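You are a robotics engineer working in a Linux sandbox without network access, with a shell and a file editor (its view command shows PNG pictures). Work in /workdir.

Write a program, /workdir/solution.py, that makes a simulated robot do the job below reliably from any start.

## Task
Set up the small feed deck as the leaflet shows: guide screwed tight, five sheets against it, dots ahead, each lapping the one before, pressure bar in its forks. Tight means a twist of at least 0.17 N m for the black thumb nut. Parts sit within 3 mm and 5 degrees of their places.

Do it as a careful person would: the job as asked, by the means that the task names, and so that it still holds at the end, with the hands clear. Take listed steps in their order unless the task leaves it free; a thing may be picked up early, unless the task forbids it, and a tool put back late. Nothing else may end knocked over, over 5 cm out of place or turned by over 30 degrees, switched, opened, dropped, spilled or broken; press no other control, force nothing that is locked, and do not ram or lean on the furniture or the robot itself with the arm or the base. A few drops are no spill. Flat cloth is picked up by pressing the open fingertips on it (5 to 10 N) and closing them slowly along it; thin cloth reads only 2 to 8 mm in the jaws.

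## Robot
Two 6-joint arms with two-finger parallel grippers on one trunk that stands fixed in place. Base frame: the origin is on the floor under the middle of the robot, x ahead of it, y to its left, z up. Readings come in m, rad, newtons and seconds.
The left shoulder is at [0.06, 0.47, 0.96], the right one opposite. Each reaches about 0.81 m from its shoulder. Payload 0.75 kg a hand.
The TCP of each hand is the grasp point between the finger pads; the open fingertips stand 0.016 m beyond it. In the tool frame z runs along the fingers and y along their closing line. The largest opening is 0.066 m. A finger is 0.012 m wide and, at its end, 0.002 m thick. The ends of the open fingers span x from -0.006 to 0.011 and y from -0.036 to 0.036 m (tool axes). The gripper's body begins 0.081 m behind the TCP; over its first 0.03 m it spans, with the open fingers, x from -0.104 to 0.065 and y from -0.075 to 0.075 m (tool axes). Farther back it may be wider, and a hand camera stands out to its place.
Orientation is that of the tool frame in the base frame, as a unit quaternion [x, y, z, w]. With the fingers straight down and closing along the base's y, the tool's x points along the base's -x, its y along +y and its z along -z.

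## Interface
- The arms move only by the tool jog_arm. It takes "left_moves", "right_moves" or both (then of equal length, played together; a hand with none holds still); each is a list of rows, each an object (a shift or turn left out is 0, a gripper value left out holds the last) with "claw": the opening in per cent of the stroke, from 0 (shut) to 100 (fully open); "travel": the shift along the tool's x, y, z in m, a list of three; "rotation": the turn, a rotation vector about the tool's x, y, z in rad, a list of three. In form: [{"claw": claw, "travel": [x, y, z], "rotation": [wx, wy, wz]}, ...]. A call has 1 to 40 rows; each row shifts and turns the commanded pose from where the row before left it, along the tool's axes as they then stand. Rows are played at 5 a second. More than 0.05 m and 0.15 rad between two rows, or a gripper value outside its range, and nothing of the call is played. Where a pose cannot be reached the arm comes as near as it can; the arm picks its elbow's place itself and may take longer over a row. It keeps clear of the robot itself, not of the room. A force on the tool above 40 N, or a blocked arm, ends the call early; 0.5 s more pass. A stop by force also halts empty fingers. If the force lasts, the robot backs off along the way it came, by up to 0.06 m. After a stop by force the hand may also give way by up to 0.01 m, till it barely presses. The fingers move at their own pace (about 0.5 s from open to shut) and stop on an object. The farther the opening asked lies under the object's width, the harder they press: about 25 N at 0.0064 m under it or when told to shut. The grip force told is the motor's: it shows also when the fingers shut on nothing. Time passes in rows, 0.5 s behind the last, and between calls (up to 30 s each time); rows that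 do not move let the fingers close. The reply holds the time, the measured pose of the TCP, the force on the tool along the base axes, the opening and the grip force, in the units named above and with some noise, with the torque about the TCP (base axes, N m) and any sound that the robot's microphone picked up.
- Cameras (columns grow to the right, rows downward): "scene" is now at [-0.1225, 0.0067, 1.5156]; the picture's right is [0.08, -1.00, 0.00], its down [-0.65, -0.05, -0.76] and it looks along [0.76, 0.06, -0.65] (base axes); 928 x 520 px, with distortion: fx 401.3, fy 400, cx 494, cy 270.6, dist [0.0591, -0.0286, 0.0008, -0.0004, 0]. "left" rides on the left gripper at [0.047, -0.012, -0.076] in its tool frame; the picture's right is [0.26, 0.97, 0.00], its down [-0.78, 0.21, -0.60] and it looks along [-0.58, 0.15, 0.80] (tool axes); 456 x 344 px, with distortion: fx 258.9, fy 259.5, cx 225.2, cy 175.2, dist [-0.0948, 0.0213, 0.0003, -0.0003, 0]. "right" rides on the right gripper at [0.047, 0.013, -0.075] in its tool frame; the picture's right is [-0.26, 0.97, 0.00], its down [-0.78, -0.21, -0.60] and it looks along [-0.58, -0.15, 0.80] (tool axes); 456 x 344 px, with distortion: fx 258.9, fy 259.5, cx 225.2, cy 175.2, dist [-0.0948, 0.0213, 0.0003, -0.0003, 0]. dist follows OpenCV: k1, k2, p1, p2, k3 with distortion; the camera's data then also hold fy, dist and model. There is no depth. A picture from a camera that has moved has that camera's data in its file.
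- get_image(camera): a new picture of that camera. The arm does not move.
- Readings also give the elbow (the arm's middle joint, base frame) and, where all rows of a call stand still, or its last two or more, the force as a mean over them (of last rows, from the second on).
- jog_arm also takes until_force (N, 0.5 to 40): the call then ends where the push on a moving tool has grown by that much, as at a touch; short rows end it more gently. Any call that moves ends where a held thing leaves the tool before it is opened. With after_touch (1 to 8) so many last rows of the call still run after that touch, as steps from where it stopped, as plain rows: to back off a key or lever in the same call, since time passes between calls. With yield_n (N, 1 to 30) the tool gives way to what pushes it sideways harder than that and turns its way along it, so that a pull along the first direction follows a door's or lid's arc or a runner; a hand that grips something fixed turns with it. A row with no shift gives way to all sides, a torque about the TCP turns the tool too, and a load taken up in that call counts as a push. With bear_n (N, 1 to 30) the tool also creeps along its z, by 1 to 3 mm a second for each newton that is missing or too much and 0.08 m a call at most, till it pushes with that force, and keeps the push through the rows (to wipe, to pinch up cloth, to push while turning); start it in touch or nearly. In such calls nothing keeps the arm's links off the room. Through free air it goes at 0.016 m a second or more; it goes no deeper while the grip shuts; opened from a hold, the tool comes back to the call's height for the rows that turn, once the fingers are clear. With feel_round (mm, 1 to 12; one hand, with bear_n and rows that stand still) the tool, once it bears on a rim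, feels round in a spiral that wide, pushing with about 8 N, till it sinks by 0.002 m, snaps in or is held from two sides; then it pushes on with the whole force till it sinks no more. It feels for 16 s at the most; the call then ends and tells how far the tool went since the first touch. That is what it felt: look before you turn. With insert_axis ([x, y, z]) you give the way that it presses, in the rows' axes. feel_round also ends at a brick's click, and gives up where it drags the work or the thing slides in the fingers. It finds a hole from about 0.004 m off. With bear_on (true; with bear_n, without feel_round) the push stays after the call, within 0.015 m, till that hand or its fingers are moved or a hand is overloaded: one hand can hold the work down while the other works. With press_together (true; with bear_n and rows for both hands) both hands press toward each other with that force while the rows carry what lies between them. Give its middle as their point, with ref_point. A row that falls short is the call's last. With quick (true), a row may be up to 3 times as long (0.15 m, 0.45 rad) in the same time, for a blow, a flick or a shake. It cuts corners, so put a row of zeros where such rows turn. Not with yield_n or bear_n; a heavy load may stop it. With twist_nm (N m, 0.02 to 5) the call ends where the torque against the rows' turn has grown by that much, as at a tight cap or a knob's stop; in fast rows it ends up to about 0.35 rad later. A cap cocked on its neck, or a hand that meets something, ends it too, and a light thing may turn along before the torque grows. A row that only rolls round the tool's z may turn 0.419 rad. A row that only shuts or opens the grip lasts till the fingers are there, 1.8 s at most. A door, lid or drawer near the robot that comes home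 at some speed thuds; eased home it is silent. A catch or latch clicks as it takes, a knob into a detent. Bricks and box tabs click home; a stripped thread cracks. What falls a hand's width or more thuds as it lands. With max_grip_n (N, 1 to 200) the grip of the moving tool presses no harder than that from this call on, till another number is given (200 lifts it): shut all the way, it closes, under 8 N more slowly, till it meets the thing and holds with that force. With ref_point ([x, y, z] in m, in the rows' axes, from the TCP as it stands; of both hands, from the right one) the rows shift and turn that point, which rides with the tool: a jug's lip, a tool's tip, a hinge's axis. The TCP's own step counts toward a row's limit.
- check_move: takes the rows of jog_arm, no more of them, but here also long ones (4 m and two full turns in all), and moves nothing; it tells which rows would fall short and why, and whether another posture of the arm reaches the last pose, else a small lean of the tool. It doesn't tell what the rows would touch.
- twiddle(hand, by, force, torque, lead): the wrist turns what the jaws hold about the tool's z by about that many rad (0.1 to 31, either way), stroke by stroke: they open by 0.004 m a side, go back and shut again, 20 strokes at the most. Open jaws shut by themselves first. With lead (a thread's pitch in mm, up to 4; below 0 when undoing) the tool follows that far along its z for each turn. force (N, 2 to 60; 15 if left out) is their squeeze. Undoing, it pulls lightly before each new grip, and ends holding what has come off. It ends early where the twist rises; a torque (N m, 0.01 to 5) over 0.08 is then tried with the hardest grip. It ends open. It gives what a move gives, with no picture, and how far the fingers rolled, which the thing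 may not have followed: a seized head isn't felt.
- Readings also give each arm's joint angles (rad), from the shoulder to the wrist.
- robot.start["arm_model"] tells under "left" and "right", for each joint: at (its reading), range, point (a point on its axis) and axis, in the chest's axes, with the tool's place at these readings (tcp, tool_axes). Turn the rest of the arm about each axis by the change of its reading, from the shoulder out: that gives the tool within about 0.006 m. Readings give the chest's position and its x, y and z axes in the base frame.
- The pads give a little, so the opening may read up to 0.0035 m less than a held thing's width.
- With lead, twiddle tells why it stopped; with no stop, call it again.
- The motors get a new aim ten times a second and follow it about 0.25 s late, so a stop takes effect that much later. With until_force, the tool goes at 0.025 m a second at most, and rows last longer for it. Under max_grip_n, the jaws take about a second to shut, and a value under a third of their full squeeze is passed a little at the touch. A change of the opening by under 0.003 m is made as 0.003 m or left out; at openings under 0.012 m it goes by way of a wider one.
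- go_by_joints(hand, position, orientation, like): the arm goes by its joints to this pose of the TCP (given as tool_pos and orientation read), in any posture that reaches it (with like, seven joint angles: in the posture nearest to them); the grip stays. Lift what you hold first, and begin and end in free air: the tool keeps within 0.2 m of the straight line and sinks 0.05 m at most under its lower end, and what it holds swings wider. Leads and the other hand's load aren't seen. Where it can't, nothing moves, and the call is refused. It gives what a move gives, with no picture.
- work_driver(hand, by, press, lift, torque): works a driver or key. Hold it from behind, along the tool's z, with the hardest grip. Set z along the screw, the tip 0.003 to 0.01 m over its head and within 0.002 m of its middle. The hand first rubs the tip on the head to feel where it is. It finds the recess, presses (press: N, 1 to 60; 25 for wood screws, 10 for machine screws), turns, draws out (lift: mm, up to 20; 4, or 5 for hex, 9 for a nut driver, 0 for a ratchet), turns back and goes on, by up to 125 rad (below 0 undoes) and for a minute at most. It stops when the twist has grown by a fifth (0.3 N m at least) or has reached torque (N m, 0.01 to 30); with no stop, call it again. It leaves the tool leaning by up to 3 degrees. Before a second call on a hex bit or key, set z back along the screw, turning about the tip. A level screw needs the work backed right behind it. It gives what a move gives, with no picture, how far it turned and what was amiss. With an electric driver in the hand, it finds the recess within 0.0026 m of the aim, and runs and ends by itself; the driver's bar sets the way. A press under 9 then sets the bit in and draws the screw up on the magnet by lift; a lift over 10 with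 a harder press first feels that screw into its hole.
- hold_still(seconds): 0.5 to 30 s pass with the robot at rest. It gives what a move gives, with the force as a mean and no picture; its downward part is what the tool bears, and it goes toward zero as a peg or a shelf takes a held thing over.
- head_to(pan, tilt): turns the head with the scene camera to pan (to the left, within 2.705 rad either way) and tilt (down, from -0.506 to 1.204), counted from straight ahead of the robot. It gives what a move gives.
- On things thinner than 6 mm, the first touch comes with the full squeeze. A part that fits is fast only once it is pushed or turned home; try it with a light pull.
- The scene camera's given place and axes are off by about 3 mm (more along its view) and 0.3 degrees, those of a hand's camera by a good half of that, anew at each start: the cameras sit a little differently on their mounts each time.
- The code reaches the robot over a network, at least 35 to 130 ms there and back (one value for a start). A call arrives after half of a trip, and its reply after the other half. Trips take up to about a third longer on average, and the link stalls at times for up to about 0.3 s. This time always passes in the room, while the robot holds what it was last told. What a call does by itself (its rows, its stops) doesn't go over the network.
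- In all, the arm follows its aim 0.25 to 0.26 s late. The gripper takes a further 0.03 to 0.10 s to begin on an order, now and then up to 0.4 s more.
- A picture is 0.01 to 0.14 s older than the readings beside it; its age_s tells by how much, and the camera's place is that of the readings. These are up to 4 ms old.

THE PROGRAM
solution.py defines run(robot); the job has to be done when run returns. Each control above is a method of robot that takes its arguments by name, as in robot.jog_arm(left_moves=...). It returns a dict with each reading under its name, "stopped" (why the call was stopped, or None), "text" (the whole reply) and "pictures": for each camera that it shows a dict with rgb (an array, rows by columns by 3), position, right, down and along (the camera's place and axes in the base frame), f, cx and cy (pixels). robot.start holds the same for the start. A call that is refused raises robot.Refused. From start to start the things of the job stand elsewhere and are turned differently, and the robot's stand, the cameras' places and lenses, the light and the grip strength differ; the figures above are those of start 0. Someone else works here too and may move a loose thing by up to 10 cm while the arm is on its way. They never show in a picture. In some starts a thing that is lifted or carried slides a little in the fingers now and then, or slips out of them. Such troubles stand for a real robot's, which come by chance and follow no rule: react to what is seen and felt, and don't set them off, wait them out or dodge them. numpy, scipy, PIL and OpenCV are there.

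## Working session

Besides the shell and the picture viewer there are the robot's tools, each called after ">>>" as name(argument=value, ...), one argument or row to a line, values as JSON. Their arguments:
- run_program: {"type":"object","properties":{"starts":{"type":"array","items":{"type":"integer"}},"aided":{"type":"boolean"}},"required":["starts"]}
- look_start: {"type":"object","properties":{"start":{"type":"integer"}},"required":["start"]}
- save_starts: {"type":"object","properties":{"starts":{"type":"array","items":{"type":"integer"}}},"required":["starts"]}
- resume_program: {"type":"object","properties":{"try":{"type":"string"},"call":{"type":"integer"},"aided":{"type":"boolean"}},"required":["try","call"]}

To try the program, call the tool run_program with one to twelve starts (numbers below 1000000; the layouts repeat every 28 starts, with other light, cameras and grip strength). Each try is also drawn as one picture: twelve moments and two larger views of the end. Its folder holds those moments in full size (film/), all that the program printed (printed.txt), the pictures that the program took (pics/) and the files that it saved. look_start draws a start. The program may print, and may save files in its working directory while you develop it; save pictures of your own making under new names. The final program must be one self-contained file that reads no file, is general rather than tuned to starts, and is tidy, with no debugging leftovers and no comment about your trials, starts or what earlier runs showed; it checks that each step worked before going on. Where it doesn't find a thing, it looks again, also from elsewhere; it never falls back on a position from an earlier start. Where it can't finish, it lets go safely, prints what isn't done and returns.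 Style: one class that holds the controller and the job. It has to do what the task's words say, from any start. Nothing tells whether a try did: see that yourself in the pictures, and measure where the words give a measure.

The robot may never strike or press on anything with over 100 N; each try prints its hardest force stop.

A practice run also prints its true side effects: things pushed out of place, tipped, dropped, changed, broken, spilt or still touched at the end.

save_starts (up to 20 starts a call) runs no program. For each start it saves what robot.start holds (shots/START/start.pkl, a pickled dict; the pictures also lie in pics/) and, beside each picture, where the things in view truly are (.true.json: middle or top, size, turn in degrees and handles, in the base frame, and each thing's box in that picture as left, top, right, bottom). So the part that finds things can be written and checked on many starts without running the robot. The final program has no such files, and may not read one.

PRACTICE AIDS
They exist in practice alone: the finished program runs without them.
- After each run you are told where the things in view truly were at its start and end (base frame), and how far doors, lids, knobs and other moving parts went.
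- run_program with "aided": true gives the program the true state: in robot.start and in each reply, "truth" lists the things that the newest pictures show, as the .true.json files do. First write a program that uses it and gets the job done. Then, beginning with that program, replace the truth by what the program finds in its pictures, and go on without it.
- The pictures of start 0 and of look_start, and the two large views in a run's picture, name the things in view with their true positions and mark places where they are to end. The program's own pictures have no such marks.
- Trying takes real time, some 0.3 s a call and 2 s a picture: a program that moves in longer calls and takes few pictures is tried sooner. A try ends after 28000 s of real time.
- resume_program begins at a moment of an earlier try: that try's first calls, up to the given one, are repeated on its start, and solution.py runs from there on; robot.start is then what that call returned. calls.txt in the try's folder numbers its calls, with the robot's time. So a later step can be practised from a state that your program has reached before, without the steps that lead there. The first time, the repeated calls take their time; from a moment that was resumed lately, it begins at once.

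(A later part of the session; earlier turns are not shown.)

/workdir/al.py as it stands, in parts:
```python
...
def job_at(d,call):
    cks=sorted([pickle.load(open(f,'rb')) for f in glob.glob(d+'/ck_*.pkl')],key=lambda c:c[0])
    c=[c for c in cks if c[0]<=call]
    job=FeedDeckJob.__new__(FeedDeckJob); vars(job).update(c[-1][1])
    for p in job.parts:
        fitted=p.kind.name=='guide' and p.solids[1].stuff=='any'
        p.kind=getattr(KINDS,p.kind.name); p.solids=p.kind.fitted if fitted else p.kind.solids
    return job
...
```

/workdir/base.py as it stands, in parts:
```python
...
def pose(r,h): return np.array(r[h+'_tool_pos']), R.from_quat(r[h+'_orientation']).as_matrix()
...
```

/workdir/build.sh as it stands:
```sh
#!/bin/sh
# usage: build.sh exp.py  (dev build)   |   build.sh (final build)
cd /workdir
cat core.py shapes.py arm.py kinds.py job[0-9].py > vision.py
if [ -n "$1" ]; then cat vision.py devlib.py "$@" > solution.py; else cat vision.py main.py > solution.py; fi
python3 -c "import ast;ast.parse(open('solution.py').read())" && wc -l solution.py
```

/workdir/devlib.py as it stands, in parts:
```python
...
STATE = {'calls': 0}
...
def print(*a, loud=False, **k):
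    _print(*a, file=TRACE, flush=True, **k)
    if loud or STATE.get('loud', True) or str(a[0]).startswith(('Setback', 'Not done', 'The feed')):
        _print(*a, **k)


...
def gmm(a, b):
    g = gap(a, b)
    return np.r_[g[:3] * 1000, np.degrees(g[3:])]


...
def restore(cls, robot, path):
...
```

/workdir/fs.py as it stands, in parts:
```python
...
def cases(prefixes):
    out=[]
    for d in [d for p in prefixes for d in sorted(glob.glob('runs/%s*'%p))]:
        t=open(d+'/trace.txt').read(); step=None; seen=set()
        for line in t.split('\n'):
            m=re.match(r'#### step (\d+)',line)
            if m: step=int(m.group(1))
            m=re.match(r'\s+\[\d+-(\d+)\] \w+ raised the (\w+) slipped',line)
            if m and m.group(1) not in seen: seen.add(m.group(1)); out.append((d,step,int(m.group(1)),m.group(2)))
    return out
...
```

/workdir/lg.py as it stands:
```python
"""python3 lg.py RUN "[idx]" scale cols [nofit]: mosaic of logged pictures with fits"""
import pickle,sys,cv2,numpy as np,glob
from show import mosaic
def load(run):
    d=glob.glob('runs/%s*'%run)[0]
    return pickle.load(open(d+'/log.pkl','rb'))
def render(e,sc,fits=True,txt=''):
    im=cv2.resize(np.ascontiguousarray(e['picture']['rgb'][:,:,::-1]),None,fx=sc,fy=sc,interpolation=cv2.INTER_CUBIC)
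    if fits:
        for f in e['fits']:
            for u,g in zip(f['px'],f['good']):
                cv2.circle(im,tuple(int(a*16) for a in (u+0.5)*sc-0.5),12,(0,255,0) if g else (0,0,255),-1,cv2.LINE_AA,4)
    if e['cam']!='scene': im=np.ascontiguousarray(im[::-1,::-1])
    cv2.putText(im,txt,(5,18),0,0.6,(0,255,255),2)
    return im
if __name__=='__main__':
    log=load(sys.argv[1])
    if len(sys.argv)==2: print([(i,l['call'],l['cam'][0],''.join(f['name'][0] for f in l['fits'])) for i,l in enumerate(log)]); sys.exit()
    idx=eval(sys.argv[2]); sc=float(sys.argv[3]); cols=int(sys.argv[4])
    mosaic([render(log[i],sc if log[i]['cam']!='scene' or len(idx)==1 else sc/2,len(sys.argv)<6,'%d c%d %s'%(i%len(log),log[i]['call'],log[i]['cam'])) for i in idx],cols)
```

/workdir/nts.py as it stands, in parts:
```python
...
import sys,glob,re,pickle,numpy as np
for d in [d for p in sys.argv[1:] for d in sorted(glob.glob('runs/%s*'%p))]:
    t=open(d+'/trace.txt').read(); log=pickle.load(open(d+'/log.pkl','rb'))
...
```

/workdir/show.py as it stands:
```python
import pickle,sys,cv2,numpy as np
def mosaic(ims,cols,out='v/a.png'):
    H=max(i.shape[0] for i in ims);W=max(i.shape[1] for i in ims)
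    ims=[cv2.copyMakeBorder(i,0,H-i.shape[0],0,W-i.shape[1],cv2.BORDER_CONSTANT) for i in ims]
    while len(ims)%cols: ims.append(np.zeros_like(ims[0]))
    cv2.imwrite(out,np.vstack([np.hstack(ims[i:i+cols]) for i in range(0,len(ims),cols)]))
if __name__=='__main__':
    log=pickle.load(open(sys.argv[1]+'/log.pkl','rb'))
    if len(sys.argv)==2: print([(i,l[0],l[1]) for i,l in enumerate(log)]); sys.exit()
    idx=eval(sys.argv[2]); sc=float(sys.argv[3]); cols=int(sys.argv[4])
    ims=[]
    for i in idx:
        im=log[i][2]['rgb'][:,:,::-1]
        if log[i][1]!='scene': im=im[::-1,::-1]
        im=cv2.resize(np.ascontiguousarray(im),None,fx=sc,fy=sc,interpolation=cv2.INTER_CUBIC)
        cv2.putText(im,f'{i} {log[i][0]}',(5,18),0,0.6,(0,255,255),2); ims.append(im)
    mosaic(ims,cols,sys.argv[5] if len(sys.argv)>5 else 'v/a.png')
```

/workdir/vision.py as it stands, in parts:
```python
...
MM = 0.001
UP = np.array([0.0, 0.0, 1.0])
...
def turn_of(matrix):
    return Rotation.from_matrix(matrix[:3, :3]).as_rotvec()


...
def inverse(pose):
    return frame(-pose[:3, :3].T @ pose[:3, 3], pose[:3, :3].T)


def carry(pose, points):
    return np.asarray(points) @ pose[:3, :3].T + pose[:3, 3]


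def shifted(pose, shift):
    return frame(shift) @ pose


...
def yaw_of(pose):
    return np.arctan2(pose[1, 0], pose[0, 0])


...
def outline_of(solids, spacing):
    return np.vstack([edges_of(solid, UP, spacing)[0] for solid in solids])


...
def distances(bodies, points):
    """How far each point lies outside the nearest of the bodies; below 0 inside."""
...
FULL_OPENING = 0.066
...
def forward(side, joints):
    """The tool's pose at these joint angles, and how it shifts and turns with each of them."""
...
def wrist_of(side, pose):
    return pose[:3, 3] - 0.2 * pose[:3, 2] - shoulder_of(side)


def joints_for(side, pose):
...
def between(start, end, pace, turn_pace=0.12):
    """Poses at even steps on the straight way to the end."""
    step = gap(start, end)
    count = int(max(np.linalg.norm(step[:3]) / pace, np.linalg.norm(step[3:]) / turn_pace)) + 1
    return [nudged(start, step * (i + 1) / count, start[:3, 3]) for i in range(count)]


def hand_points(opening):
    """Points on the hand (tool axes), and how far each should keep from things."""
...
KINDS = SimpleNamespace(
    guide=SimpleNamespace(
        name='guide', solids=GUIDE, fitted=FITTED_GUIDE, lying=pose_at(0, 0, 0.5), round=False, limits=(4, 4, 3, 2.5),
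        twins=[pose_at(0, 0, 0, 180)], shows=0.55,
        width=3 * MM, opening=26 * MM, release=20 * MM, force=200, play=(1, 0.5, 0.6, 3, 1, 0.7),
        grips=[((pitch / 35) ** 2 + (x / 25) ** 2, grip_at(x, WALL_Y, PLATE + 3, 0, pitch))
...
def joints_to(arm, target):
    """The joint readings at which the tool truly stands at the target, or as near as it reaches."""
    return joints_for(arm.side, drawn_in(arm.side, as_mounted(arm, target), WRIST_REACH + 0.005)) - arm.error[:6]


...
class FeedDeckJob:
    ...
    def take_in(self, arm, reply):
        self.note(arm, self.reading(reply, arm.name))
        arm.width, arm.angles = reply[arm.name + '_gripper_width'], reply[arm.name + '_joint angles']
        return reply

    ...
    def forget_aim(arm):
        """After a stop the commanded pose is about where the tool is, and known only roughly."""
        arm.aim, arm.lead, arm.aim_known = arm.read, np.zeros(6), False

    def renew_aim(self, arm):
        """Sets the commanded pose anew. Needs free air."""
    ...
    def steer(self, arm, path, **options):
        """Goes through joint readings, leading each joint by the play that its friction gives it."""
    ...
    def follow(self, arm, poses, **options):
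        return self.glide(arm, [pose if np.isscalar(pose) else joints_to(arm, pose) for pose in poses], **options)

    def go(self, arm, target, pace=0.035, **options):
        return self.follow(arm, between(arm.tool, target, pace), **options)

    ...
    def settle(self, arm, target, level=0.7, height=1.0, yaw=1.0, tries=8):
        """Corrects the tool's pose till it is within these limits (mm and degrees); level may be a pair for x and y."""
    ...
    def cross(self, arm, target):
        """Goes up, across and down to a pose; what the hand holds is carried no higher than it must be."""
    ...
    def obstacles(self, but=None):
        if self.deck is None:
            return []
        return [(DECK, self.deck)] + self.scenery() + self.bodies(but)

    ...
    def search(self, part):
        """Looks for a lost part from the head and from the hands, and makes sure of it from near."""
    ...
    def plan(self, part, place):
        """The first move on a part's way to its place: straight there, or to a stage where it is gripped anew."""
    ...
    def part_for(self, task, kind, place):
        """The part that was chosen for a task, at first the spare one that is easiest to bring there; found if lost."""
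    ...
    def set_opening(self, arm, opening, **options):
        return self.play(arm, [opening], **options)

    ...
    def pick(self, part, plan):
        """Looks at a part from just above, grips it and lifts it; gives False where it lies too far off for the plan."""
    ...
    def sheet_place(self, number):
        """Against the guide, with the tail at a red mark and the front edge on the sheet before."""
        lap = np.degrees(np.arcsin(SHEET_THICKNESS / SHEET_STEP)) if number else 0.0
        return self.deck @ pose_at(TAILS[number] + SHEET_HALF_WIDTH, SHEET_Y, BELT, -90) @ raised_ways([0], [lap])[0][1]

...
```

>>> resume_program(
  try="runs/050_start121",
  call=325,
  aided=true,
)

```text
start 121: the program ran to its end; ended at 842 s after 9 calls; force stops 0; side effects: none; picture: runs/051_start121/film.png
truly, at the start (base frame, m): small feed deck middle [0.385, -0.095, 0.774], turned -89.0 degrees; aluminium guide middle [0.385, -0.29, 0.746], turned -89.0 degrees; small tag sheet middle [0.315, 0.093, 0.746], turned 3.0 degrees; small tag sheet middle [0.313, 0.177, 0.746], turned 0.0 degrees; small tag sheet middle [0.31, 0.261, 0.746], turned 2.0 degrees; small tag sheet middle [0.493, 0.156, 0.746], turned -1.0 degrees; small tag sheet middle [0.491, 0.24, 0.746], turned 2.0 degrees; pressure bar middle [0.418, -0.443, 0.758], turned 1.0 degrees; black thumb nut middle [0.409, -0.384, 0.743], turned 37.0 degrees; black thumb nut middle [0.247, -0.295, 0.743], turned 6.0 degrees; feed deck board middle [0.489, -0.092, 0.742], turned -89.0 degrees; feed deck leaflet middle [0.665, -0.088, 0.869], turned -89.0 degrees
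truly, at the end (base frame, m): small feed deck middle [0.384, -0.095, 0.774], turned -89.0 degrees; aluminium guide middle [0.384, -0.016, 0.782], turned -88.0 degrees; small tag sheet middle [0.314, 0.101, 0.746], turned 3.0 degrees; small tag sheet middle [0.312, 0.177, 0.746], turned 0.0 degrees; small tag sheet middle [0.31, 0.261, 0.746], turned 2.0 degrees; small tag sheet middle [0.493, 0.156, 0.746], turned -1.0 degrees; small tag sheet middle [0.491, 0.24, 0.746], turned 2.0 degrees; pressure bar middle [0.418, -0.443, 0.758], turned 1.0 degrees; black thumb nut middle [0.429, -0.004, 0.782], turned 35.0 degrees; feed deck board middle [0.489, -0.092, 0.742], turned -89.0 degrees; feed deck leaflet middle [0.665, -0.088, 0.869], turned -89.0 degrees
start [0.3039, 0.1053, 0.7616] [-0.04, 0.981, 0.046, 0.183] 0.0661 0.0 [1.3, 2.1, -3.3] [([0.314, 0.093, 0.746], 3.0, 0)]
w58 [0.3049, 0.1081, 0.7667] [-0.038, 0.981, 0.049, 0.184] 0.0577 0.2 [3.0, 7.5, -2.5] [([0.314, 0.095, 0.746], 3.0, 0)]
w52 [0.3048, 0.1079, 0.7669] [-0.038, 0.981, 0.049, 0.184] 0.0525 0.0 [1.6, 2.5, -1.7] [([0.314, 0.098, 0.746], 3.0, 0)]
w46 [0.3045, 0.1076, 0.7663] [-0.037, 0.981, 0.05, 0.184] 0.0465 0.2 [0.9, -1.0, -1.4] [([0.314, 0.101, 0.746], 3.0, 1)]
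w30 [0.3052, 0.1101, 0.7708] [-0.036, 0.98, 0.054, 0.186] 0.0315 0.1 [2.7, 7.4, -2.0] [([0.314, 0.101, 0.746], 3.0, 0)]
calls 9 pictures 5 cpu 0 t 842
```

```bash
cd /workdir; cat > e24.py <<'E'


def dev_run(robot):
    job = restore(FeedDeckJob, robot, '/workdir/runs/050_start121/ck_6.pkl')
    STATE['loud'] = False
    arm = job.arms[1]
    job.arms[0].parked = True
    job.take_in(arm, robot.start)
    job.forget_aim(arm)
    job.go(arm, shifted(arm.tool, 0.04 * UP))
    job.renew_aim(arm)
    home = arm.tool
    rng = np.random.default_rng(1)
    for name, target in (('far', home), ('mid', shifted(home, [0.02, -0.06, 0.04]))):
        out = {k: [] for k in 'ABC'}
        for trial in range(45 if name == 'far' else 30):
            v = 'ABC'[trial % 3]
            job.follow(arm, [FULL_OPENING, shifted(target, 0.015 * UP)])
            job.follow(arm, between(arm.tool, shifted(target, 0.003 * UP), 0.007))
            job.settle(arm, target, 1.0, 0.8, 1.0, tries=10)
            before = arm.tool
            if v == 'A':
                job.set_opening(arm, 0.048, max_grip_n=8)
            elif v == 'B':
                job.steer(arm, [joints_for(arm.side, arm.read), 0.048], max_grip_n=8)
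            else:
                here = joints_for(arm.side, arm.read)
                aim = forward(arm.side, here + arm.lead)[0]
                step = inverse(arm.aim) @ aim
                arm.aim = aim
                job.take_in(arm, robot.jog_arm(right_moves=[{'travel': step[:3, 3].tolist(), 'rotation': turn_of(step).tolist(), 'claw': 48 / 0.66}], max_grip_n=8))
            out[v].append(gmm(before, arm.tool)[:3])
        print(name, 'reach %.0f' % (1000 * np.linalg.norm(wrist_of(arm.side, arm.read))), loud=True)
        for v, d in out.items():
            d = np.array(d)
            print(v, 'z', d[:, 2].round(1).tolist(), 'xy rms %.2f' % np.sqrt((d[:, :2] ** 2).sum(1).mean()), loud=True)
E
./build.sh e24.py
```

```text
1956 solution.py
```

>>> resume_program(
  try="runs/050_start121",
  call=325,
)

```text
start 121: the program ran to its end; ended at 1306 s after 463 calls; force stops 0; side effects: none; picture: runs/052_start121/film.png
truly, at the start (base frame, m): small feed deck middle [0.385, -0.095, 0.774], turned -89.0 degrees; aluminium guide middle [0.385, -0.29, 0.746], turned -89.0 degrees; small tag sheet middle [0.315, 0.093, 0.746], turned 3.0 degrees; small tag sheet middle [0.313, 0.177, 0.746], turned 0.0 degrees; small tag sheet middle [0.31, 0.261, 0.746], turned 2.0 degrees; small tag sheet middle [0.493, 0.156, 0.746], turned -1.0 degrees; small tag sheet middle [0.491, 0.24, 0.746], turned 2.0 degrees; pressure bar middle [0.418, -0.443, 0.758], turned 1.0 degrees; black thumb nut middle [0.409, -0.384, 0.743], turned 37.0 degrees; black thumb nut middle [0.247, -0.295, 0.743], turned 6.0 degrees; feed deck board middle [0.489, -0.092, 0.742], turned -89.0 degrees; feed deck leaflet middle [0.665, -0.088, 0.869], turned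 -89.0 degrees
truly, at the end (base frame, m): small feed deck middle [0.384, -0.095, 0.774], turned -89.0 degrees; aluminium guide middle [0.384, -0.016, 0.782], turned -88.0 degrees; small tag sheet middle [0.314, 0.093, 0.746], turned 3.0 degrees; small tag sheet middle [0.312, 0.177, 0.746], turned 0.0 degrees; small tag sheet middle [0.31, 0.261, 0.746], turned 2.0 degrees; small tag sheet middle [0.493, 0.156, 0.746], turned -1.0 degrees; small tag sheet middle [0.491, 0.24, 0.746], turned 2.0 degrees; pressure bar middle [0.418, -0.443, 0.758], turned 1.0 degrees; black thumb nut middle [0.429, -0.004, 0.782], turned 35.0 degrees; black thumb nut middle [0.304, -0.007, 0.782], turned -165.0 degrees; feed deck board middle [0.489, -0.092, 0.742], turned -89.0 degrees; feed deck leaflet middle [0.665, -0.088, 0.869], turned -89.0 degrees
far reach 582
A z [-0.4, 0.5, 0.4, -2.4, -2.7, -0.3, -5.6, 0.8, -3.2, 2.2, -0.0, 1.1, -3.7, -2.8, 2.0] xy rms 1.30
B z [0.9, 4.9, -0.9, -0.0, 2.0, -0.7, 1.7, 4.1, 0.4, 0.1, 2.8, -0.5, -0.3, 2.2, -3.0] xy rms 1.24
C z [-2.1, -2.4, 2.6, -2.8, -0.7, 2.2, -1.5, 1.2, -0.8, -1.0, 0.2, -0.4, 0.1, 0.6, 1.0] xy rms 0.92
mid reach 534
A z [-0.1, -0.1, 1.4, -1.2, -2.8, 0.6, -1.2, 0.1, -0.9, -4.4] xy rms 1.36
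B z [-0.1, 1.2, 0.1, -0.4, 0.7, 0.1, -1.6, 0.3, 0.5, 0.9] xy rms 0.97
C z [0.0, 0.0, -0.4, -0.7, -0.8, -0.7, -1.5, 0.0, -0.2, -0.2] xy rms 0.70
calls 775 pictures 0 cpu 1 t 1306
```

```bash
cd /workdir; python3 sb.py 050_start112 "Setback" 22 0 | cut -c1-170; echo; python3 sb.py 050_start114 "Setback" 22 0 | cut -c1-170; cat sb.py
```

```text
-- 050_start112
 [403-403] recognise True sheet [-100.3 -35.6 41.18 0.11 0.05 -90.16]
 [404-404] settle True [ 0.31 0.71 -1.24 0.02 0.5 -0.26]
 pic 35 right fit SHEET share 0.90 n 181 step [-0.3 -1.6 1.3 -0.1 -0.1 -0.1]
 pic 36 right fit SHEET share 0.88 n 204 step [ 0.2 1.2 -0.7 -0. -0.1 0.1]
 [407-410] settle True [ 0.51 0.8 0.77 0.39 -0.2 -0.02]
 [400-412] pick
 [412-413] travel
 pic 37 right fit DECK share 0.88 n 86 step [ 0.2 0. 0.4 -0.1 -0.1 0. ]
 pic 37 right fit SHEET share 0.76 n 177 step [ 0. 0.2 -0. 0.1 0.1 0.1]
 pic 37 right fit SHEET share 0.76 n 179 step [ 0. 0.2 -0. 0.1 0.1 0.1]
 [413-414] check_hold None held [ 96.19 -31.3 74.47 11.14 -11.38 -88.95] w 53.6 F [-8.2, -3.2, 1.3]
 [414-415] settle True [ 0.99 -0.3 -0.15 -0.37 -0.31 -0.02]
 [415-417] settle False [-1.49 0.85 -0.57 -0.2 -0.01 0.42]
 [417-418] settle True [-0.79 -0.2 0.85 -0.33 -0.21 -0.07]
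 [414-418] lower True held [ 98.63 -32.08 56.99 11.66 -12.2 -89.45] w 53.6 F [3.4, 2.7, 2.0]
 pic 38 right fit DECK share 0.74 n 46 step [ 0.1 -0. -0. -0. -0. -0. ]
 pic 38 right fit SHEET share 0.76 n 162 step [-0.1 -0.1 -0.1 -0.6 -0.4 -0.1]
 pic 38 right fit SHEET share 0.76 n 161 step [-0.1 -0.1 -0.1 -0.6 -0.4 -0.1]
 [418-419] check_hold None held [ 98.25 -31.84 56.98 11.54 -12.84 -89.44] w 53.6 F [3.4, 2.7, 2.0]
 [419-421] settle False [ 0.05 0.32 2.61 0.27 -0.55 0.21]
 [419-421] lower True held [ 99.58 -31.39 54.3 12.43 -11.99 -89.23] w 53.6 F [-9.4, -3.2, 0.2]
 [421-431] settle False [-2.71 -2.59 -4.55 -0.67 0.23 0.01]
Setback: the right hand does not get where it should.

-- 050_start114
 pic 18 right fit NUT share 0.74 n 70 step [ 0.1 0. -0. -0.2 0.2 0. ]
 pic 18 right fit NUT share 0.73 n 69 step [ 0. -0. 0. -0.5 0.5 0. ]
 [82-83] check_hold None held [50.54 87.85 67.41 0.12 0.14 44.06] w 23.5 F [-1.2, -1.8, 1.7]
 [83-85] settle False [0.35 1.85 1.45 0.06 0.06 0.29]
 [85-87] settle False [ 0.85 1.28 3.36 0.03 0.06 -0.09]
 [87-89] settle False [-0. -0.2 -2.74 0.15 -0.28 0.04]
 [83-89] lower True held [47.5 89.86 55.27 0.03 -0.32 45.04] w 23.5 F [6.7, 7.7, -2.8]
 [90-92] let_go
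 [92-93] travel
 pic 19 right fit DECK share 0.93 n 756 step [-0.3 -0.1 -0.1 0. -0. 0. ]
 pic 19 right fit NUT share 0.88 n 133 step [-0.6 -0.3 -0.3 -0. 0.1 -0. ]
 pic 19 right fit NUT share 0.88 n 133 step [-0.6 -0.3 -0.3 -0. 0.1 -0. ]
 pic 19 right fit NUT share 0.48 n 44 step [ 4. 3.2 0.1 0. -0. -0.5]
 [94-94] recognise True nut [46.83 89.71 46.03 -0.05 0.07 -0. ]
 [92-94] lies_at True nut [46.83 89.71 46.03 -0.05 0.07 -0. ]
== checkpoint 3 at call 94, t 168
#### step 3 the far nut tight
 [94-94] plan_strokes left pitch 10 from 21 to -111
 [94-96] travel
 pic 20 left fit DECK share 0.92 n 285 step [ 0.6 -2.9 0.4 -0.2 -0.2 -0. ]
 [98-98] settle True [ 0.37 -0.93 0.94 -0.09 -0.08 -0.21]
 [99-109] settle False [ 1.32 -1.48 4.95 -0.2 -0.34 0.13]
Setback: the left hand does not get where it should.
"""python3 sb.py RUN [pattern] [before] [after]: context of each setback"""
import sys,glob,re
d=glob.glob('runs/%s'%sys.argv[1])[0]; L=[l.rstrip() for l in open(d+'/trace.txt')]
pat=sys.argv[2] if len(sys.argv)>2 else ''; nb=int(sys.argv[3]) if len(sys.argv)>3 else 7; na=int(sys.argv[4]) if len(sys.argv)>4 else 0
skip=r'steer |travel $|free_hands|let_go $|pick raised' if len(sys.argv)<6 else r'zzzz'
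L=[l for l in L if not re.search(skip,l)]
for i,l in enumerate(L):
    if l.startswith('Setback') and re.search(pat,l):
        print('--',d[5:]); print('\n'.join(re.sub(r' +',' ',x)[:150] for x in L[max(i-nb,0):i+1]))
        if na: print('\n'.join(re.sub(r' +',' ',x)[:150] for x in [x for x in L[i+1:] if not re.search(r' pic |settle|held [0-9]',x)][:na]))
```

```bash
cd /workdir; grep "steer \(42[0-9]\|43[01]\) " runs/050_start112/trace.txt | sed 's/  */ /g' | cut -c1-140; echo;  grep "steer \(9[6-9]\|10[0-9]\) " runs/050_start114/trace.txt | sed 's/  */ /g' | cut -c1-140
```

```text
 steer 420 want [-5,9,6,25,-16,-23] miss [2,3,4,1,1,0] lead [0,-24,-2,6,-6,-4] way [-1,1,1,1,-1,-1] reach 588
 steer 421 want [-3,0,-10,3,5,0] miss [-1,-1,-7,1,8,-2] lead [-2,-27,-6,6,-7,-4] way [-1,0,-1,1,1,0] reach 589
 steer 422 want [4,7,0,3,-12,0] miss [-3,-8,16,4,-18,0] lead [-2,-27,0,5,-8,-4] way [1,1,0,1,-1,0] reach 589
 steer 423 want [4,4,-8,-5,11,0] miss [1,-2,6,-6,-1,-2] lead [1,-21,-7,2,1,-4] way [1,1,-1,-1,1,0] reach 589
 steer 424 want [-2,2,-7,8,3,0] miss [0,6,-5,4,12,-4] lead [0,-20,-11,7,3,-4] way [-1,1,-1,1,1,0] reach 590
 steer 425 want [0,0,-8,-7,0,12] miss [0,1,4,6,-1,-10] lead [0,-23,-7,4,-2,-4] way [0,0,-1,-1,0,1] reach 590
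 steer 426 want [0,0,-6,-7,2,11] miss [0,-1,7,6,-2,-9] lead [0,-23,-10,-1,-2,4] way [0,0,-1,-1,1,1] reach 591
 steer 427 want [0,0,-6,-4,0,7] miss [0,0,-10,-9,3,15] lead [0,-23,-16,-6,-1,11] way [0,0,-1,-1,0,1] reach 591
 steer 428 want [1,4,0,0,5,-6] miss [-1,-2,7,-3,4,-8] lead [0,-23,-8,-3,-1,-1] way [1,1,0,0,1,-1] reach 591
 steer 429 want [0,0,-1,10,-8,0] miss [1,0,-9,-13,5,4] lead [1,-21,-8,-3,-4,5] way [0,0,-1,1,-1,0] reach 591
 steer 430 want [0,3,2,8,0,0] miss [-3,-4,28,17,-25,-2] lead [1,-21,-1,7,-8,5] way [0,1,1,1,0,0] reach 590
 steer 431 want [3,-1,-16,-14,16,0] miss [0,2,4,-13,11,8] lead [1,-18,-11,-2,10,5] way [1,-1,-1,-1,1,0] reach 591

 steer 96 want [1036,1411,-1321,-160,-142,1418] miss [4,15,-8,3,3,7] lead [3,-14,-12,1,-2,5] way [1,1,1,-1,-1,1] reach 596
 steer 98 want [-12,36,12,-3,-66,-6] miss [0,3,-8,0,3,-4] lead [0,-26,-5,-2,-5,-1] way [-1,1,1,-1,-1,-1] reach 595
 steer 99 want [0,10,33,-1,-40,10] miss [1,-3,3,2,-3,0] lead [-1,-28,1,-2,-7,2] way [0,1,1,0,-1,1] reach 593
 steer 100 want [0,4,6,-5,-8,0] miss [0,-4,19,0,-15,0] lead [-1,-25,-1,-2,-5,3] way [0,1,1,-1,-1,0] reach 593
 steer 101 want [0,-1,-9,0,6,0] miss [0,4,-13,-1,12,3] lead [-1,-22,-5,-2,2,3] way [0,-1,-1,0,1,0] reach 593
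 steer 102 want [0,1,2,1,-3,0] miss [-1,6,7,0,5,-1] lead [-1,-25,6,-2,-3,3] way [0,1,1,0,-1,0] reach 592
 steer 103 want [0,-3,-13,0,0,0] miss [0,1,16,-2,-10,2] lead [-1,-29,0,-2,-7,3] way [0,-1,-1,0,0,0] reach 594
 steer 104 want [0,-4,-10,2,5,0] miss [0,3,-22,4,9,0] lead [-1,-29,-12,-2,-1,3] way [0,-1,-1,1,1,0] reach 594
 steer 105 want [0,3,10,0,0,0] miss [0,-1,18,1,-11,-2] lead [-1,-32,-7,-5,-4,3] way [0,1,1,0,0,0] reach 594
 steer 106 want [0,-3,-9,-5,4,0] miss [0,3,-7,-2,13,0] lead [-1,-31,-9,-5,2,3] way [0,-1,-1,-1,1,0] reach 594
 steer 107 want [0,0,0,2,-7,0] miss [0,-3,0,-1,0,2] lead [-1,-33,-4,-4,-3,3] way [0,0,0,1,-1,0] reach 594
 steer 108 want [0,1,4,1,-3,0] miss [0,-3,12,-1,-12,0] lead [-1,-33,-4,-3,-3,3] way [0,1,1,0,-1,0] reach 593
 steer 109 want [-1,-1,-4,2,6,0] miss [0,4,-25,-1,16,0] lead [-1,-31,-13,-3,2,3] way [-1,-1,-1,1,1,0] reach 594
```

```bash
cd /workdir; awk '/step 4/{f=1} f&&/NUT|recognise|Setback/{print} /checkpoint 5/{exit}' runs/050_start121/trace.txt | sed 's/  */ /g' | cut -c1-100 | grep -v scene | head -40
```

```text
 pic 22 right fit NUT share 0.56 n 60 step [-0.2 -0. 0.8 -0. -0. -0. ]
 pic 22 right fit NUT share 0.56 n 60 step [ 1.8 -0. 0.8 -0. -0. -0. ]
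 pic 22 right fit NUT share 0.53 n 57 step [ 0. 0.1 0.3 -0. -0. 0. ]
 [159-159] recognise True nut [-141.81 -196.48 0.31 -0.03 -0.04 -0. ]
 pic 23 right fit NUT share 0.18 n 19 step [-1.5 -0.4 -0. 0. -0. 0. ]
Setback: the nut is no longer under the hand.
 pic 26 right fit NUT share 0.92 n 140 step [-0.3 0.4 -0.1 -0.1 0. 0. ]
 pic 26 right fit NUT share 0.92 n 140 step [-0.3 0.4 -0.1 -0.1 0. 0. ]
 pic 26 right fit NUT share 0.94 n 142 step [-0. -0. -0. -0.1 0. -0. ]
 [170-170] recognise True nut [-142.08 -196.21 -0.02 -0.11 0.03 0. ]
 pic 27 right fit NUT share 0.44 n 47 step [ 0. -0.3 0.4 -0. -0. 0. ]
 pic 27 right fit NUT share 0.43 n 46 step [ 2. 1.6 0.4 -0. -0. 0. ]
 pic 27 right fit NUT share 0.43 n 46 step [ 0. 0. 0.1 -0. -0. -0. ]
 [172-172] recognise False nut [-142.08 -196.21 -0.02 -0.11 0.03 0. ]
Setback: the nut is not where it should be.
 pic 30 right fit NUT share 0.89 n 136 step [-0.3 0.6 -0. -0.1 0. 0. ]
 pic 30 right fit NUT share 0.89 n 136 step [-0.3 0.6 -0. -0.1 0. 0. ]
 pic 30 right fit NUT share 0.89 n 136 step [-0. 0. -0. -0.1 0. 0. ]
 [181-181] recognise True nut [-142.07 -196.05 -0.01 -0.12 0.03 0. ]
 pic 31 right fit NUT share 0.40 n 43 step [-0.3 -0. 0.6 -0. -0. 0. ]
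 pic 31 right fit NUT share 0.40 n 43 step [ 1.7 -0. 0.6 -0. -0. 0. ]
 pic 31 right fit NUT share 0.40 n 43 step [ 0. 0.1 0.2 -0. -0. -0. ]
 [183-183] recognise False nut [-142.07 -196.05 -0.01 -0.12 0.03 0. ]
Setback: the nut is not where it should be.
 pic 34 right fit NUT share 0.93 n 141 step [-0.3 0.4 0. -0.1 0. 0. ]
 pic 34 right fit NUT share 0.93 n 141 step [-0.3 0.4 0. -0.1 0. 0. ]
 pic 34 right fit NUT share 0.91 n 138 step [ 0. -0. 0. -0.1 0. 0. ]
 [192-192] recognise True nut [-142.02 -196.2 0.02 -0.11 0.05 0. ]
 pic 35 right fit NUT share 0.41 n 44 step [-0.4 0.2 0.3 -0. -0. 0. ]
 pic 35 right fit NUT share 0.19 n 21 step [ 2.6 0.5 0.1 -0. 0. -0. ]
 pic 35 right fit NUT share 0.42 n 45 step [ 0. 0. 0.1 -0. -0. -0. ]
 [194-194] recognise False nut [-142.02 -196.2 0.02 -0.11 0.05 0. ]
Setback: the nut is not where it should be.
 pic 38 right fit NUT share 0.91 n 139 step [-0.2 0.6 0. -0.1 0.1 0. ]
 pic 38 right fit NUT share 0.91 n 139 step [-0.2 0.6 0. -0.1 0.1 0. ]
 pic 38 right fit NUT share 0.91 n 139 step [-0. -0. 0. -0.1 0.1 -0. ]
 [203-203] recognise True nut [-141.89 -196.08 0.01 -0.14 0.1 -0. ]
 pic 39 right fit NUT share 0.47 n 51 step [-0.4 -0.4 0.7 -0. -0. 0. ]
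 pic 39 right fit NUT share 0.47 n 51 step [ 1.5 1.6 0.7 -0. -0. 0. ]
 pic 39 right fit NUT share 0.47 n 51 step [ 0. 0.1 0.3 -0. -0. -0. ]
```

```bash
cd /workdir; python3 - <<'E'
import pickle,cv2,numpy as np
from lg import *
log=load('050_start121'); ims=[]
for i in (22,23,27,26):
    e=log[i]; f=[f for f in e['fits'] if f['name']=='NUT'][-1]
    c=f['px'].mean(0).astype(int); e=dict(e,fits=[f])
    for fit in (False,True):
        im=render(e,3,fit); im=im[::-1,::-1]; x,y=np.clip(c*3-150,0,None)
        ims.append(np.ascontiguousarray(cv2.copyMakeBorder(im,0,300,0,300,0)[y:y+300,x:x+300][::-1,::-1]))
    print(i,e['picture']['rgb'][c[1]-3:c[1]+3,c[0]-3:c[0]+3].mean((0,1)))
mosaic(ims,4)
E
```

```text
22 [0.13888889 0.25       0.36111111]
23 [0.30555556 0.33333333 0.25      ]
27 [0.22222222 0.16666667 0.19444444]
26 [65.         61.97222222 61.        ]
```

View /workdir/v/a.png

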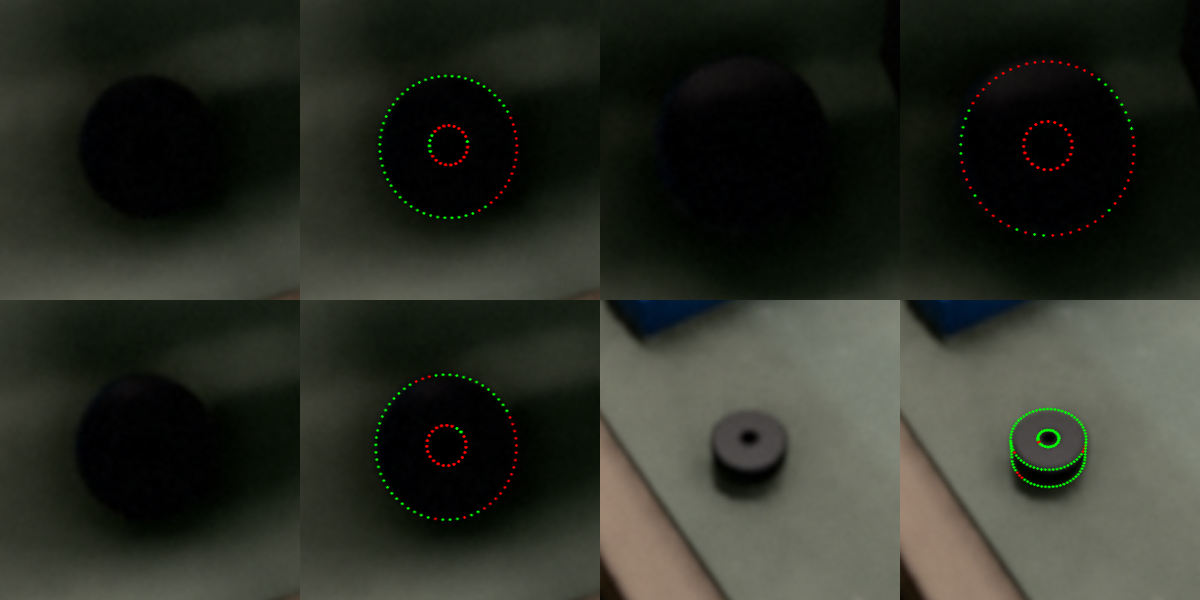

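```bash
cd /workdir; python3 sb.py 050_start115 "not between" 7 7 | cut -c1-130;  grep -B9 "not between" runs/050_start115/trace.txt | grep steer | tail -3 | sed 's/  */ /g' | cut -c1-140; python3 sb.py 050_start123 "sheet" 4 6 | cut -c1-130; python3 sb.py 050_start118 "nut is" 6 0 | cut -c1-130; for s in 113 122; do python3 sb.py 050_start$s "sheet" 3 5 | cut -c1-130; done; grep -h CLIP runs/050_start1*/trace.txt
```

```text
-- 050_start115
 pic 44 right fit SHEET share 0.95 n 249 step [-0.6 -0.1 0.4 1.4 0.1 -0. ]
 pic 44 right fit SHEET share 0.94 n 371 step [ 0. 0.3 0.5 -0. -0.3 -0. ]
 [365-365] recognise True sheet [-65.02 190.9 10.82 0.38 -0.04 1.88]
 [366-368] settle True [ 0.03 -0.86 -0.97 -0.22 0.25 -0.35]
 pic 45 right fit SHEET share 0.93 n 313 step [ 0.5 -0.3 -0. -0. -0.1 0.1]
 pic 46 right fit SHEET share 0.94 n 311 step [-0. 0.2 -0.3 -0. 0.1 0. ]
 [371-375] settle True [ 0.56 0.54 -0.1 0.15 -0.16 -0.16]
Setback: the sheet was not between the fingers.
 [376-378] let_go
 [383-384] travel
 [385-385] recognise True sheet [-63.71 199.44 8.95 -0.18 -0.3 0.5 ]
 [381-385] search None sheet [-63.71 199.44 8.95 -0.18 -0.3 0.5 ]
 [385-385] lies_at False sheet [-63.71 199.44 8.95 -0.18 -0.3 0.5 ]
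 [385-385] push_sheet False sheet [-63.71 199.44 8.95 -0.18 -0.3 0.5 ]
 [385-385] plan right cost 6.5 staged True grip [ -4.9 0. 15.54 0. 140. 0. ] end [-100. -36. 43.1 0. 0. -90. ]
 steer 373 want [0,0,-9,2,8,0] miss [0,3,-31,3,28,0] lead [1,-22,-13,-2,5,1] way [0,0,-1,1,1,0] reach 591
 steer 374 want [0,5,13,0,-12,0] miss [0,8,-2,3,-8,-1] lead [1,-22,0,-5,-13,1] way [0,1,1,0,-1,0] reach 590
 steer 375 want [0,-4,-6,-2,14,0] miss [0,1,-1,-3,-3,1] lead [1,-28,2,-5,-11,1] way [0,-1,-1,-1,1,0] reach 592
-- 050_start123
 [395-397] settle True [ 0.96 -0.13 0.06 -0.06 -0.16 -0.52]
 [388-399] pick
 [400] jog_arm stopped: stopped in row 20 (left hand): the held thing left the tool; the commanded pose is now the measured one
 [399-400] travel raised the sheet slipped out of the fingers
Setback: the sheet slipped out of the fingers.
 [400-402] let_go
 [409-410] travel
 [411-411] recognise True sheet [ 0.96 -4.88 52.13 5.06 4. -82.27]
 [407-411] search None sheet [ 0.96 -4.88 52.13 5.06 4. -82.27]
 [411-411] lies_at False sheet [ 0.96 -4.88 52.13 5.06 4. -82.27]
 [411-411] push_sheet False sheet [ 0.96 -4.88 52.13 5.06 4. -82.27]
-- 050_start123
 [455-456] settle True [-0.01 -0.18 -0.22 -0.24 0. -0.23]
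 [448-458] pick
 [459] jog_arm stopped: stopped in row 18 (left hand): the held thing left the tool; the commanded pose is now the measured one
 [458-459] travel raised the sheet slipped out of the fingers
Setback: the sheet slipped out of the fingers.
 [459-461] let_go
 [468-469] travel
 [470-470] recognise True sheet [-34.56 -4.37 52.47 4.74 4.01 -84.81]
 [466-470] search None sheet [-34.56 -4.37 52.47 4.74 4.01 -84.81]
 [470-470] lies_at False sheet [-34.56 -4.37 52.47 4.74 4.01 -84.81]
 [470-470] push_sheet False sheet [-34.56 -4.37 52.47 4.74 4.01 -84.81]
-- 050_start123
 pic 81 right fit SHEET share 0.70 n 242 step [ 0. -0. -0.1 0. -0.5 0. ]
 pic 81 right fit SHEET share 1.00 n 309 step [-0.1 0.1 0.2 0.2 -0.1 -0. ]
 [504-504] recognise True sheet [-39.49 -29.41 42.78 2.56 -2.48 -89.77]
 [500-504] lies_at False sheet [-39.53 -29.45 42.79 2.6 -2.55 -89.8 ]
Setback: the sheet does not lie at its place.
 [507-508] travel
 [509-509] recognise True sheet [-39.6 -29.52 42.83 2.65 -2.64 -89.78]
 [509-510] travel
 [511-511] recognise True sheet [-39.54 -29.44 42.78 2.53 -2.51 -89.73]
 [507-511] lies_at False sheet [-39.57 -29.48 42.81 2.59 -2.57 -89.75]
 [511-512] travel
-- 050_start118
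 pic 26 right fit NUT share 0.71 n 77 step [-0.5 2. 1.2 -0. -0.1 -0. ]
 pic 26 right fit NUT share 0.70 n 76 step [ 0. 0.1 0.4 -0. -0.1 0. ]
 [166-166] recognise True nut [-141.23 -189.35 0.41 -0.02 -0.05 0. ]
 [167-167] settle True [ 0.2 -0.27 0.57 0.21 -0.28 -0.05]
 pic 27 right fit NUT share 0.50 n 54 step [-0.1 -0. 0.2 -0. -0. -0. ]
 pic 28 right fit NUT share 0.28 n 33 step [-0.1 0.5 0.3 -0.1 -0. -0. ]
Setback: the nut is no longer under the hand.
-- 050_start113
 [355-364] pick
 [365] jog_arm stopped: stopped in row 20 (left hand): the held thing left the tool; the commanded pose is now the measured one
 [364-365] travel raised the sheet slipped out of the fingers
Setback: the sheet slipped out of the fingers.
 [365-367] let_go
 [374-375] travel
 [376-376] recognise True sheet [ 3.42 -10.19 51.67 5.23 3.61 -86.3 ]
 [372-376] search None sheet [ 3.42 -10.19 51.67 5.23 3.61 -86.3 ]
 [376-376] lies_at False sheet [ 3.42 -10.19 51.67 5.23 3.61 -86.3 ]
-- 050_start122
 [291-302] pick
 [303] jog_arm stopped: stopped in row 6 (left hand): the held thing left the tool; the commanded pose is now the measured one
 [302-303] travel raised the sheet slipped out of the fingers
Setback: the sheet slipped out of the fingers.
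 [311-312] travel
 [313-313] recognise True sheet [112.83 248.03 8.85 -0.1 -0.26 -1.11]
 [309-313] search None sheet [112.83 248.03 8.85 -0.1 -0.26 -1.11]
 [313-313] lies_at False sheet [112.83 248.03 8.85 -0.1 -0.26 -1.11]
 [313-313] push_sheet False sheet [112.83 248.03 8.85 -0.1 -0.26 -1.11]
   [178] CLIP ed as far as the arm can: row 12 (row 12: the arm would meet the robot's body; short by 0.009 m and 0.035 rad)
   [233] CLIP ar as the arm can: row 1 (row 1: the arm can't take that pose from this posture; short by 0.0 m and 0.052 rad)
```

```bash
cd /workdir; cat > sl.py <<'E'
"""slips: python3 sl.py PREFIX..."""
import sys,glob,re
for d in [d for p in sys.argv[1:] for d in sorted(glob.glob('runs/%s*'%p))]:
    L=open(d+'/trace.txt').read().split('\n'); T={int(l.split()[0]):float(l.split()[1]) for l in open(d+'/calls.txt') if l[0].isdigit()}
    for i,l in enumerate(L):
        m=re.match(r'Setback: the (\w+) slipped',l)
        if m:
            st=[x for x in L[:i] if 'stopped' in x][-1]; pk=[x for x in L[:i] if re.search(r'\] pick( |$)',x)][-1]; pl=[x for x in L[:i] if ' plan ' in x][-1]
            c=int(re.search(r'\[(\d+)\]',st).group(1)); p=int(re.search(r'-(\d+)\]',pk).group(1))
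            found=next((x for x in L[i:] if ' search ' in x),'')
            print(d[5:],m.group(1),re.search(r'row \d+ \(\w',st).group(0) if 'row' in st else '?','call +%d'%(c-p),'t %.1f'%(T[c]-T[p-1]),re.sub(r' +',' ',pl.split(' plan ')[1])[:75],'->',re.sub(r' +',' ',found.split('[')[-1]))
E
python3 sl.py 043 047 050 | cut -c1-200
```

```text
043_start15 sheet row 4 (l call +0 t 1.9 left cost 0.4 staged False grip [ 2. 0. 13.5 0. 180. 0. ] end [-80.1 -29.8  -> -1.1 0.3 -0.3 0. 0.4 3. 3.1]
043_start31 guide row 16 (r call +28 t 47.0 right cost 0.1 staged False grip [ 0.23 -26. 23.32 0. 170. 0. ] end [ 2.4 7 ->  0.2 0.4 -0.7 0. 0.3 -90. 0.3]
043_start31 bar row 4 (r call +1 t 3.4 right cost 0.3 staged False grip [ 31.21 0. 7.63 -0. -170. -0. ] end [107.3 -> -0.3 1.1 0.5 29. 0.1 -1. -1.1]
047_start100 sheet row 8 (l call +1 t 4.1 left cost 0.7 staged False grip [ -1.89 0. 15.71 0. 158. 0. ] end [ 9.9 -29 -> 113.44 328.28 8.83 0.03 -0.08 -1.23]
047_start100 sheet row 17 (l call +1 t 6.2 left cost 0.5 staged False grip [ -0.12 0. 15.02 0. 168. 0. ] end [-35.1 -2 -> -35.51 -26.47 51.2 3.91 3.69 -91.01]
047_start100 sheet row 1 (l call +4 t 9.2 left cost 0.4 staged False grip [ 2. 0. 13.5 0. 180. 0. ] end [-80.1 -29.8  -> -78.33 -33.62 42.87 2.69 -3.06 -90.91]
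047_start101 nut row 4 (r call +0 t 2.2 right cost 1.8 staged False grip [ -1.93 0. 21.85 0. 152. 0. ] end [47.4 90 ->  95.46 -289.75 0. -0.03 0.07 0. ]
047_start101 sheet row 16 (l call +1 t 6.3 left cost 1.2 staged False grip [ -1.89 0. 15.71 0. 158. 0. ] end [ 99.89 - ->  28. 140.7 38.3 -9.99 -16.31 -49.29]
047_start102 nut row 8 (r call +1 t 3.9 right cost 0.0 staged False grip [ 3. 0. 19.5 0. 180. 0. ] end [-77.6 90. 5 ->  70.6 -186.58 -0.1 -0. 0.09 0. ]
047_start102 sheet row 16 (r call +1 t 6.5 right cost 5.5 staged False grip [ -1.89 0. 15.71 0. 158. 0. ] end [ 98.66  ->  44.83 56.96 57.49 -0.98 -1.07 -58.31]
047_start102 sheet row 1 (r call +1 t 3.3 right cost 0.4 staged False grip [ -2. 0. 13.5 180. -0. 0. ] end [ 9.9 -29. -> -101.12 -36.16 41.48 0.38 -0.22 -89.88]
047_start106 sheet row 14 (l call +1 t 5.7 left cost 0.7 staged False grip [ -1.89 0. 15.71 0. 158. 0. ] end [-35.1 -2 -> -71.38 141.98 33.52 -9.14 -7.1 -43.03]
047_start109 sheet row 21 (l call +1 t 7.7 left cost 1.2 staged False grip [ -1.89 0. 15.71 0. 158. 0. ] end [ 99.89 - -> 105.33 -0.14 54.36 3.04 2.23 -89.13]
047_start110 sheet row 1 (l call +1 t 2.8 left cost 0.8 staged False grip [-11.89 0. 15.71 0. 158. 0. ] end [ 54.9 -2 -> -62.08 273.87 8.72 -0.09 -0.08 -1.55]
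047_start110 bar row 5 (r call +1 t 3.8 right cost 0.8 staged False grip [ 30.3 0. 7.75 -0. -160. -0. ] end [107.3  ->  32.01 -418.81 14.28 0. -0.58 0.03]
050_start113 sheet row 20 (l call +1 t 7.0 left cost 1.1 staged False grip [ -3.6 0. 15.84 0. 148. 0. ] end [ 9.9 -29. ->  3.42 -10.19 51.67 5.23 3.61 -86.3 ]
050_start115 sheet row 7 (l call +1 t 3.8 left cost 3.9 staged False grip [-49.9 0. 15.54 0. 140. 0. ] end [-80.55 -2 -> 116.36 254.65 8.91 -0.18 -0.32 3.54]
050_start122 sheet row 6 (l call +1 t 4.6 left cost 1.7 staged False grip [-14.9 0. 15.54 0. 140. 0. ] end [ 54.9 -29 -> 112.83 248.03 8.85 -0.1 -0.26 -1.11]
050_start123 nut row 4 (r call +0 t 1.9 right cost 1.9 staged False grip [ -1.93 0. 21.85 0. 152. 0. ] end [47.4 90 ->  89.59 -297.92 -0.09 -0.01 0.05 -0. ]
050_start123 nut row 7 (r call +1 t 4.0 right cost 1.9 staged False grip [ -1.93 0. 21.85 0. 152. 0. ] end [47.4 90 ->  88.51 -299.4 -0.11 -0.02 0.05 -0. ]
050_start123 sheet row 20 (l call +1 t 6.9 left cost 1.1 staged False grip [ -3.6 0. 15.84 0. 148. 0. ] end [ 9.9 -29. ->  0.96 -4.88 52.13 5.06 4. -82.27]
050_start123 sheet row 18 (l call +1 t 6.5 left cost 0.7 staged False grip [ -1.89 0. 15.71 0. 158. 0. ] end [-35.1 -2 -> -34.56 -4.37 52.47 4.74 4.01 -84.81]
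```

```bash
cd /workdir; cat > t5.py <<'E'
from al import *
for d,call,task in (('runs/050_start113',356,2),('runs/050_start123',390,2),('runs/047_start109',None,0)):
    if call is None:
        call=pickle.load(open(d+'/ck_6.pkl','rb'))[0]
    job=job_at(d,call); place=job.sheet_place(task)
    part=job.part_for(task,KINDS.sheet,place); plan=job.plan(part,place); arm=plan.arm
    arm.held=part; arm.grip=plan.grip; arm.width=0.0535; arm.tool=shifted(part.pose@plan.grip,0.025*UP); arm.aim_known=True
    got=[]; job.follow=lambda arm,poses: got.extend(poses)
    job.cross(arm,shifted(plan.end@plan.grip,0.032*UP))
    out=outline_of(part.solids,5*MM); print(d,len(got))
    for i,p in enumerate(got):
        s=p@inverse(plan.grip); o=inverse(job.deck)@s
        if i>8: print(i+1,(o[:3,3]*1000).round(0),'yaw %.0f tilt %.0f'%(np.degrees(yaw_of(o)),np.degrees(np.arccos(o[2,2]))),'clear %.0f hand %.0f'%(1000*distances(job.obstacles(part),carry(s,out)).min(),1000*distances(job.obstacles(part),carry(p,hand_points(0.0535)[0])).min()),(joints_to(arm,p)).round(2))
E
python3 t5.py
```

```text
runs/050_start113 20
10 [-33.  98.  92.] yaw -35 tilt 12 clear 20 hand 36 [ 0.85  0.58  1.53 -0.37  0.7   0.37]
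11 [-28.  83.  92.] yaw -42 tilt 14 clear 22 hand 30 [ 0.85  0.63  1.43 -0.3   0.75  0.2 ]
12 [-23.  69.  92.] yaw -48 tilt 13 clear 28 hand 28 [ 0.84  0.65  1.4  -0.24  0.72  0.06]
13 [-18.  55.  92.] yaw -54 tilt 12 clear 32 hand 30 [ 0.83  0.67  1.36 -0.16  0.69 -0.1 ]
14 [-13.  41.  92.] yaw -60 tilt 10 clear 34 hand 35 [ 0.82  0.7   1.32 -0.08  0.68 -0.27]
15 [-9. 27. 92.] yaw -66 tilt 9 clear 34 hand 37 [ 0.81  0.73  1.26  0.02  0.68 -0.44]
16 [-4. 12. 92.] yaw -72 tilt 8 clear 34 hand 45 [ 0.8   0.77  1.2   0.11  0.69 -0.61]
17 [ 1. -2. 92.] yaw -78 tilt 8 clear 33 hand 45 [ 0.79  0.82  1.12  0.2   0.72 -0.78]
18 [  5. -16.  92.] yaw -84 tilt 8 clear 32 hand 45 [ 0.78  0.87  1.02  0.28  0.78 -0.92]
19 [ 10. -30.  92.] yaw -90 tilt 8 clear 31 hand 48 [ 0.77  0.94  0.89  0.35  0.85 -1.05]
20 [ 10. -30.  79.] yaw -90 tilt 8 clear 17 hand 35 [ 0.77  0.96  0.9   0.36  0.82 -1.07]
runs/050_start123 20
10 [-34.  97.  92.] yaw -33 tilt 10 clear 20 hand 37 [ 0.92  0.58  1.51 -0.22  0.7   0.47]
11 [-29.  82.  92.] yaw -39 tilt 12 clear 19 hand 32 [ 0.91  0.63  1.41 -0.13  0.76  0.3 ]
12 [-24.  68.  92.] yaw -46 tilt 10 clear 26 hand 30 [ 0.91  0.65  1.38 -0.09  0.72  0.16]
13 [-19.  54.  92.] yaw -52 tilt 9 clear 31 hand 32 [ 0.9   0.68  1.34 -0.03  0.7   0.01]
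14 [-14.  40.  92.] yaw -58 tilt 8 clear 35 hand 34 [ 0.9   0.71  1.29  0.04  0.68 -0.15]
15 [-9. 26. 92.] yaw -65 tilt 7 clear 35 hand 35 [ 0.89  0.74  1.23  0.11  0.68 -0.32]
16 [-4. 12. 92.] yaw -71 tilt 6 clear 35 hand 43 [ 0.88  0.78  1.17  0.19  0.69 -0.49]
17 [ 1. -2. 92.] yaw -77 tilt 6 clear 34 hand 46 [ 0.87  0.83  1.09  0.26  0.71 -0.65]
18 [  5. -16.  92.] yaw -84 tilt 7 clear 32 hand 46 [ 0.86  0.88  0.99  0.33  0.75 -0.81]
19 [ 10. -30.  92.] yaw -90 tilt 8 clear 31 hand 48 [ 0.85  0.95  0.87  0.39  0.82 -0.95]
20 [ 10. -30.  79.] yaw -90 tilt 8 clear 17 hand 35 [ 0.85  0.97  0.88  0.4   0.79 -0.96]
runs/047_start109 20
10 [111. 198. 104.] yaw -35 tilt 7 clear 36 hand 49 [ 0.63  0.43  1.74 -0.24  0.58  0.09]
11 [110. 175. 104.] yaw -40 tilt 8 clear 26 hand 34 [ 0.66  0.46  1.68 -0.22  0.61 -0.01]
12 [109. 153. 104.] yaw -46 tilt 9 clear 25 hand 26 [ 0.69  0.5   1.62 -0.19  0.63 -0.1 ]
13 [108. 127. 104.] yaw -53 tilt 9 clear 27 hand 26 [ 0.72  0.54  1.56 -0.14  0.65 -0.22]
14 [107. 101. 104.] yaw -59 tilt 9 clear 34 hand 32 [ 0.75  0.58  1.48 -0.09  0.67 -0.34]
15 [105.  74. 104.] yaw -65 tilt 9 clear 34 hand 40 [ 0.77  0.63  1.4  -0.04  0.7  -0.46]
16 [104.  48. 104.] yaw -71 tilt 9 clear 33 hand 40 [ 0.79  0.68  1.3   0.01  0.74 -0.57]
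17 [103.  22. 105.] yaw -78 tilt 10 clear 33 hand 50 [ 0.81  0.74  1.18  0.05  0.79 -0.68]
18 [101.  -4. 105.] yaw -84 tilt 10 clear 38 hand 56 [ 0.83  0.82  1.04  0.09  0.86 -0.79]
19 [100. -30. 105.] yaw -90 tilt 10 clear 29 hand 58 [ 0.85  0.91  0.87  0.12  0.95 -0.88]
20 [100. -30.  80.] yaw -90 tilt 10 clear 5 hand 33 [ 0.85  0.94  0.9   0.13  0.9  -0.89]
```

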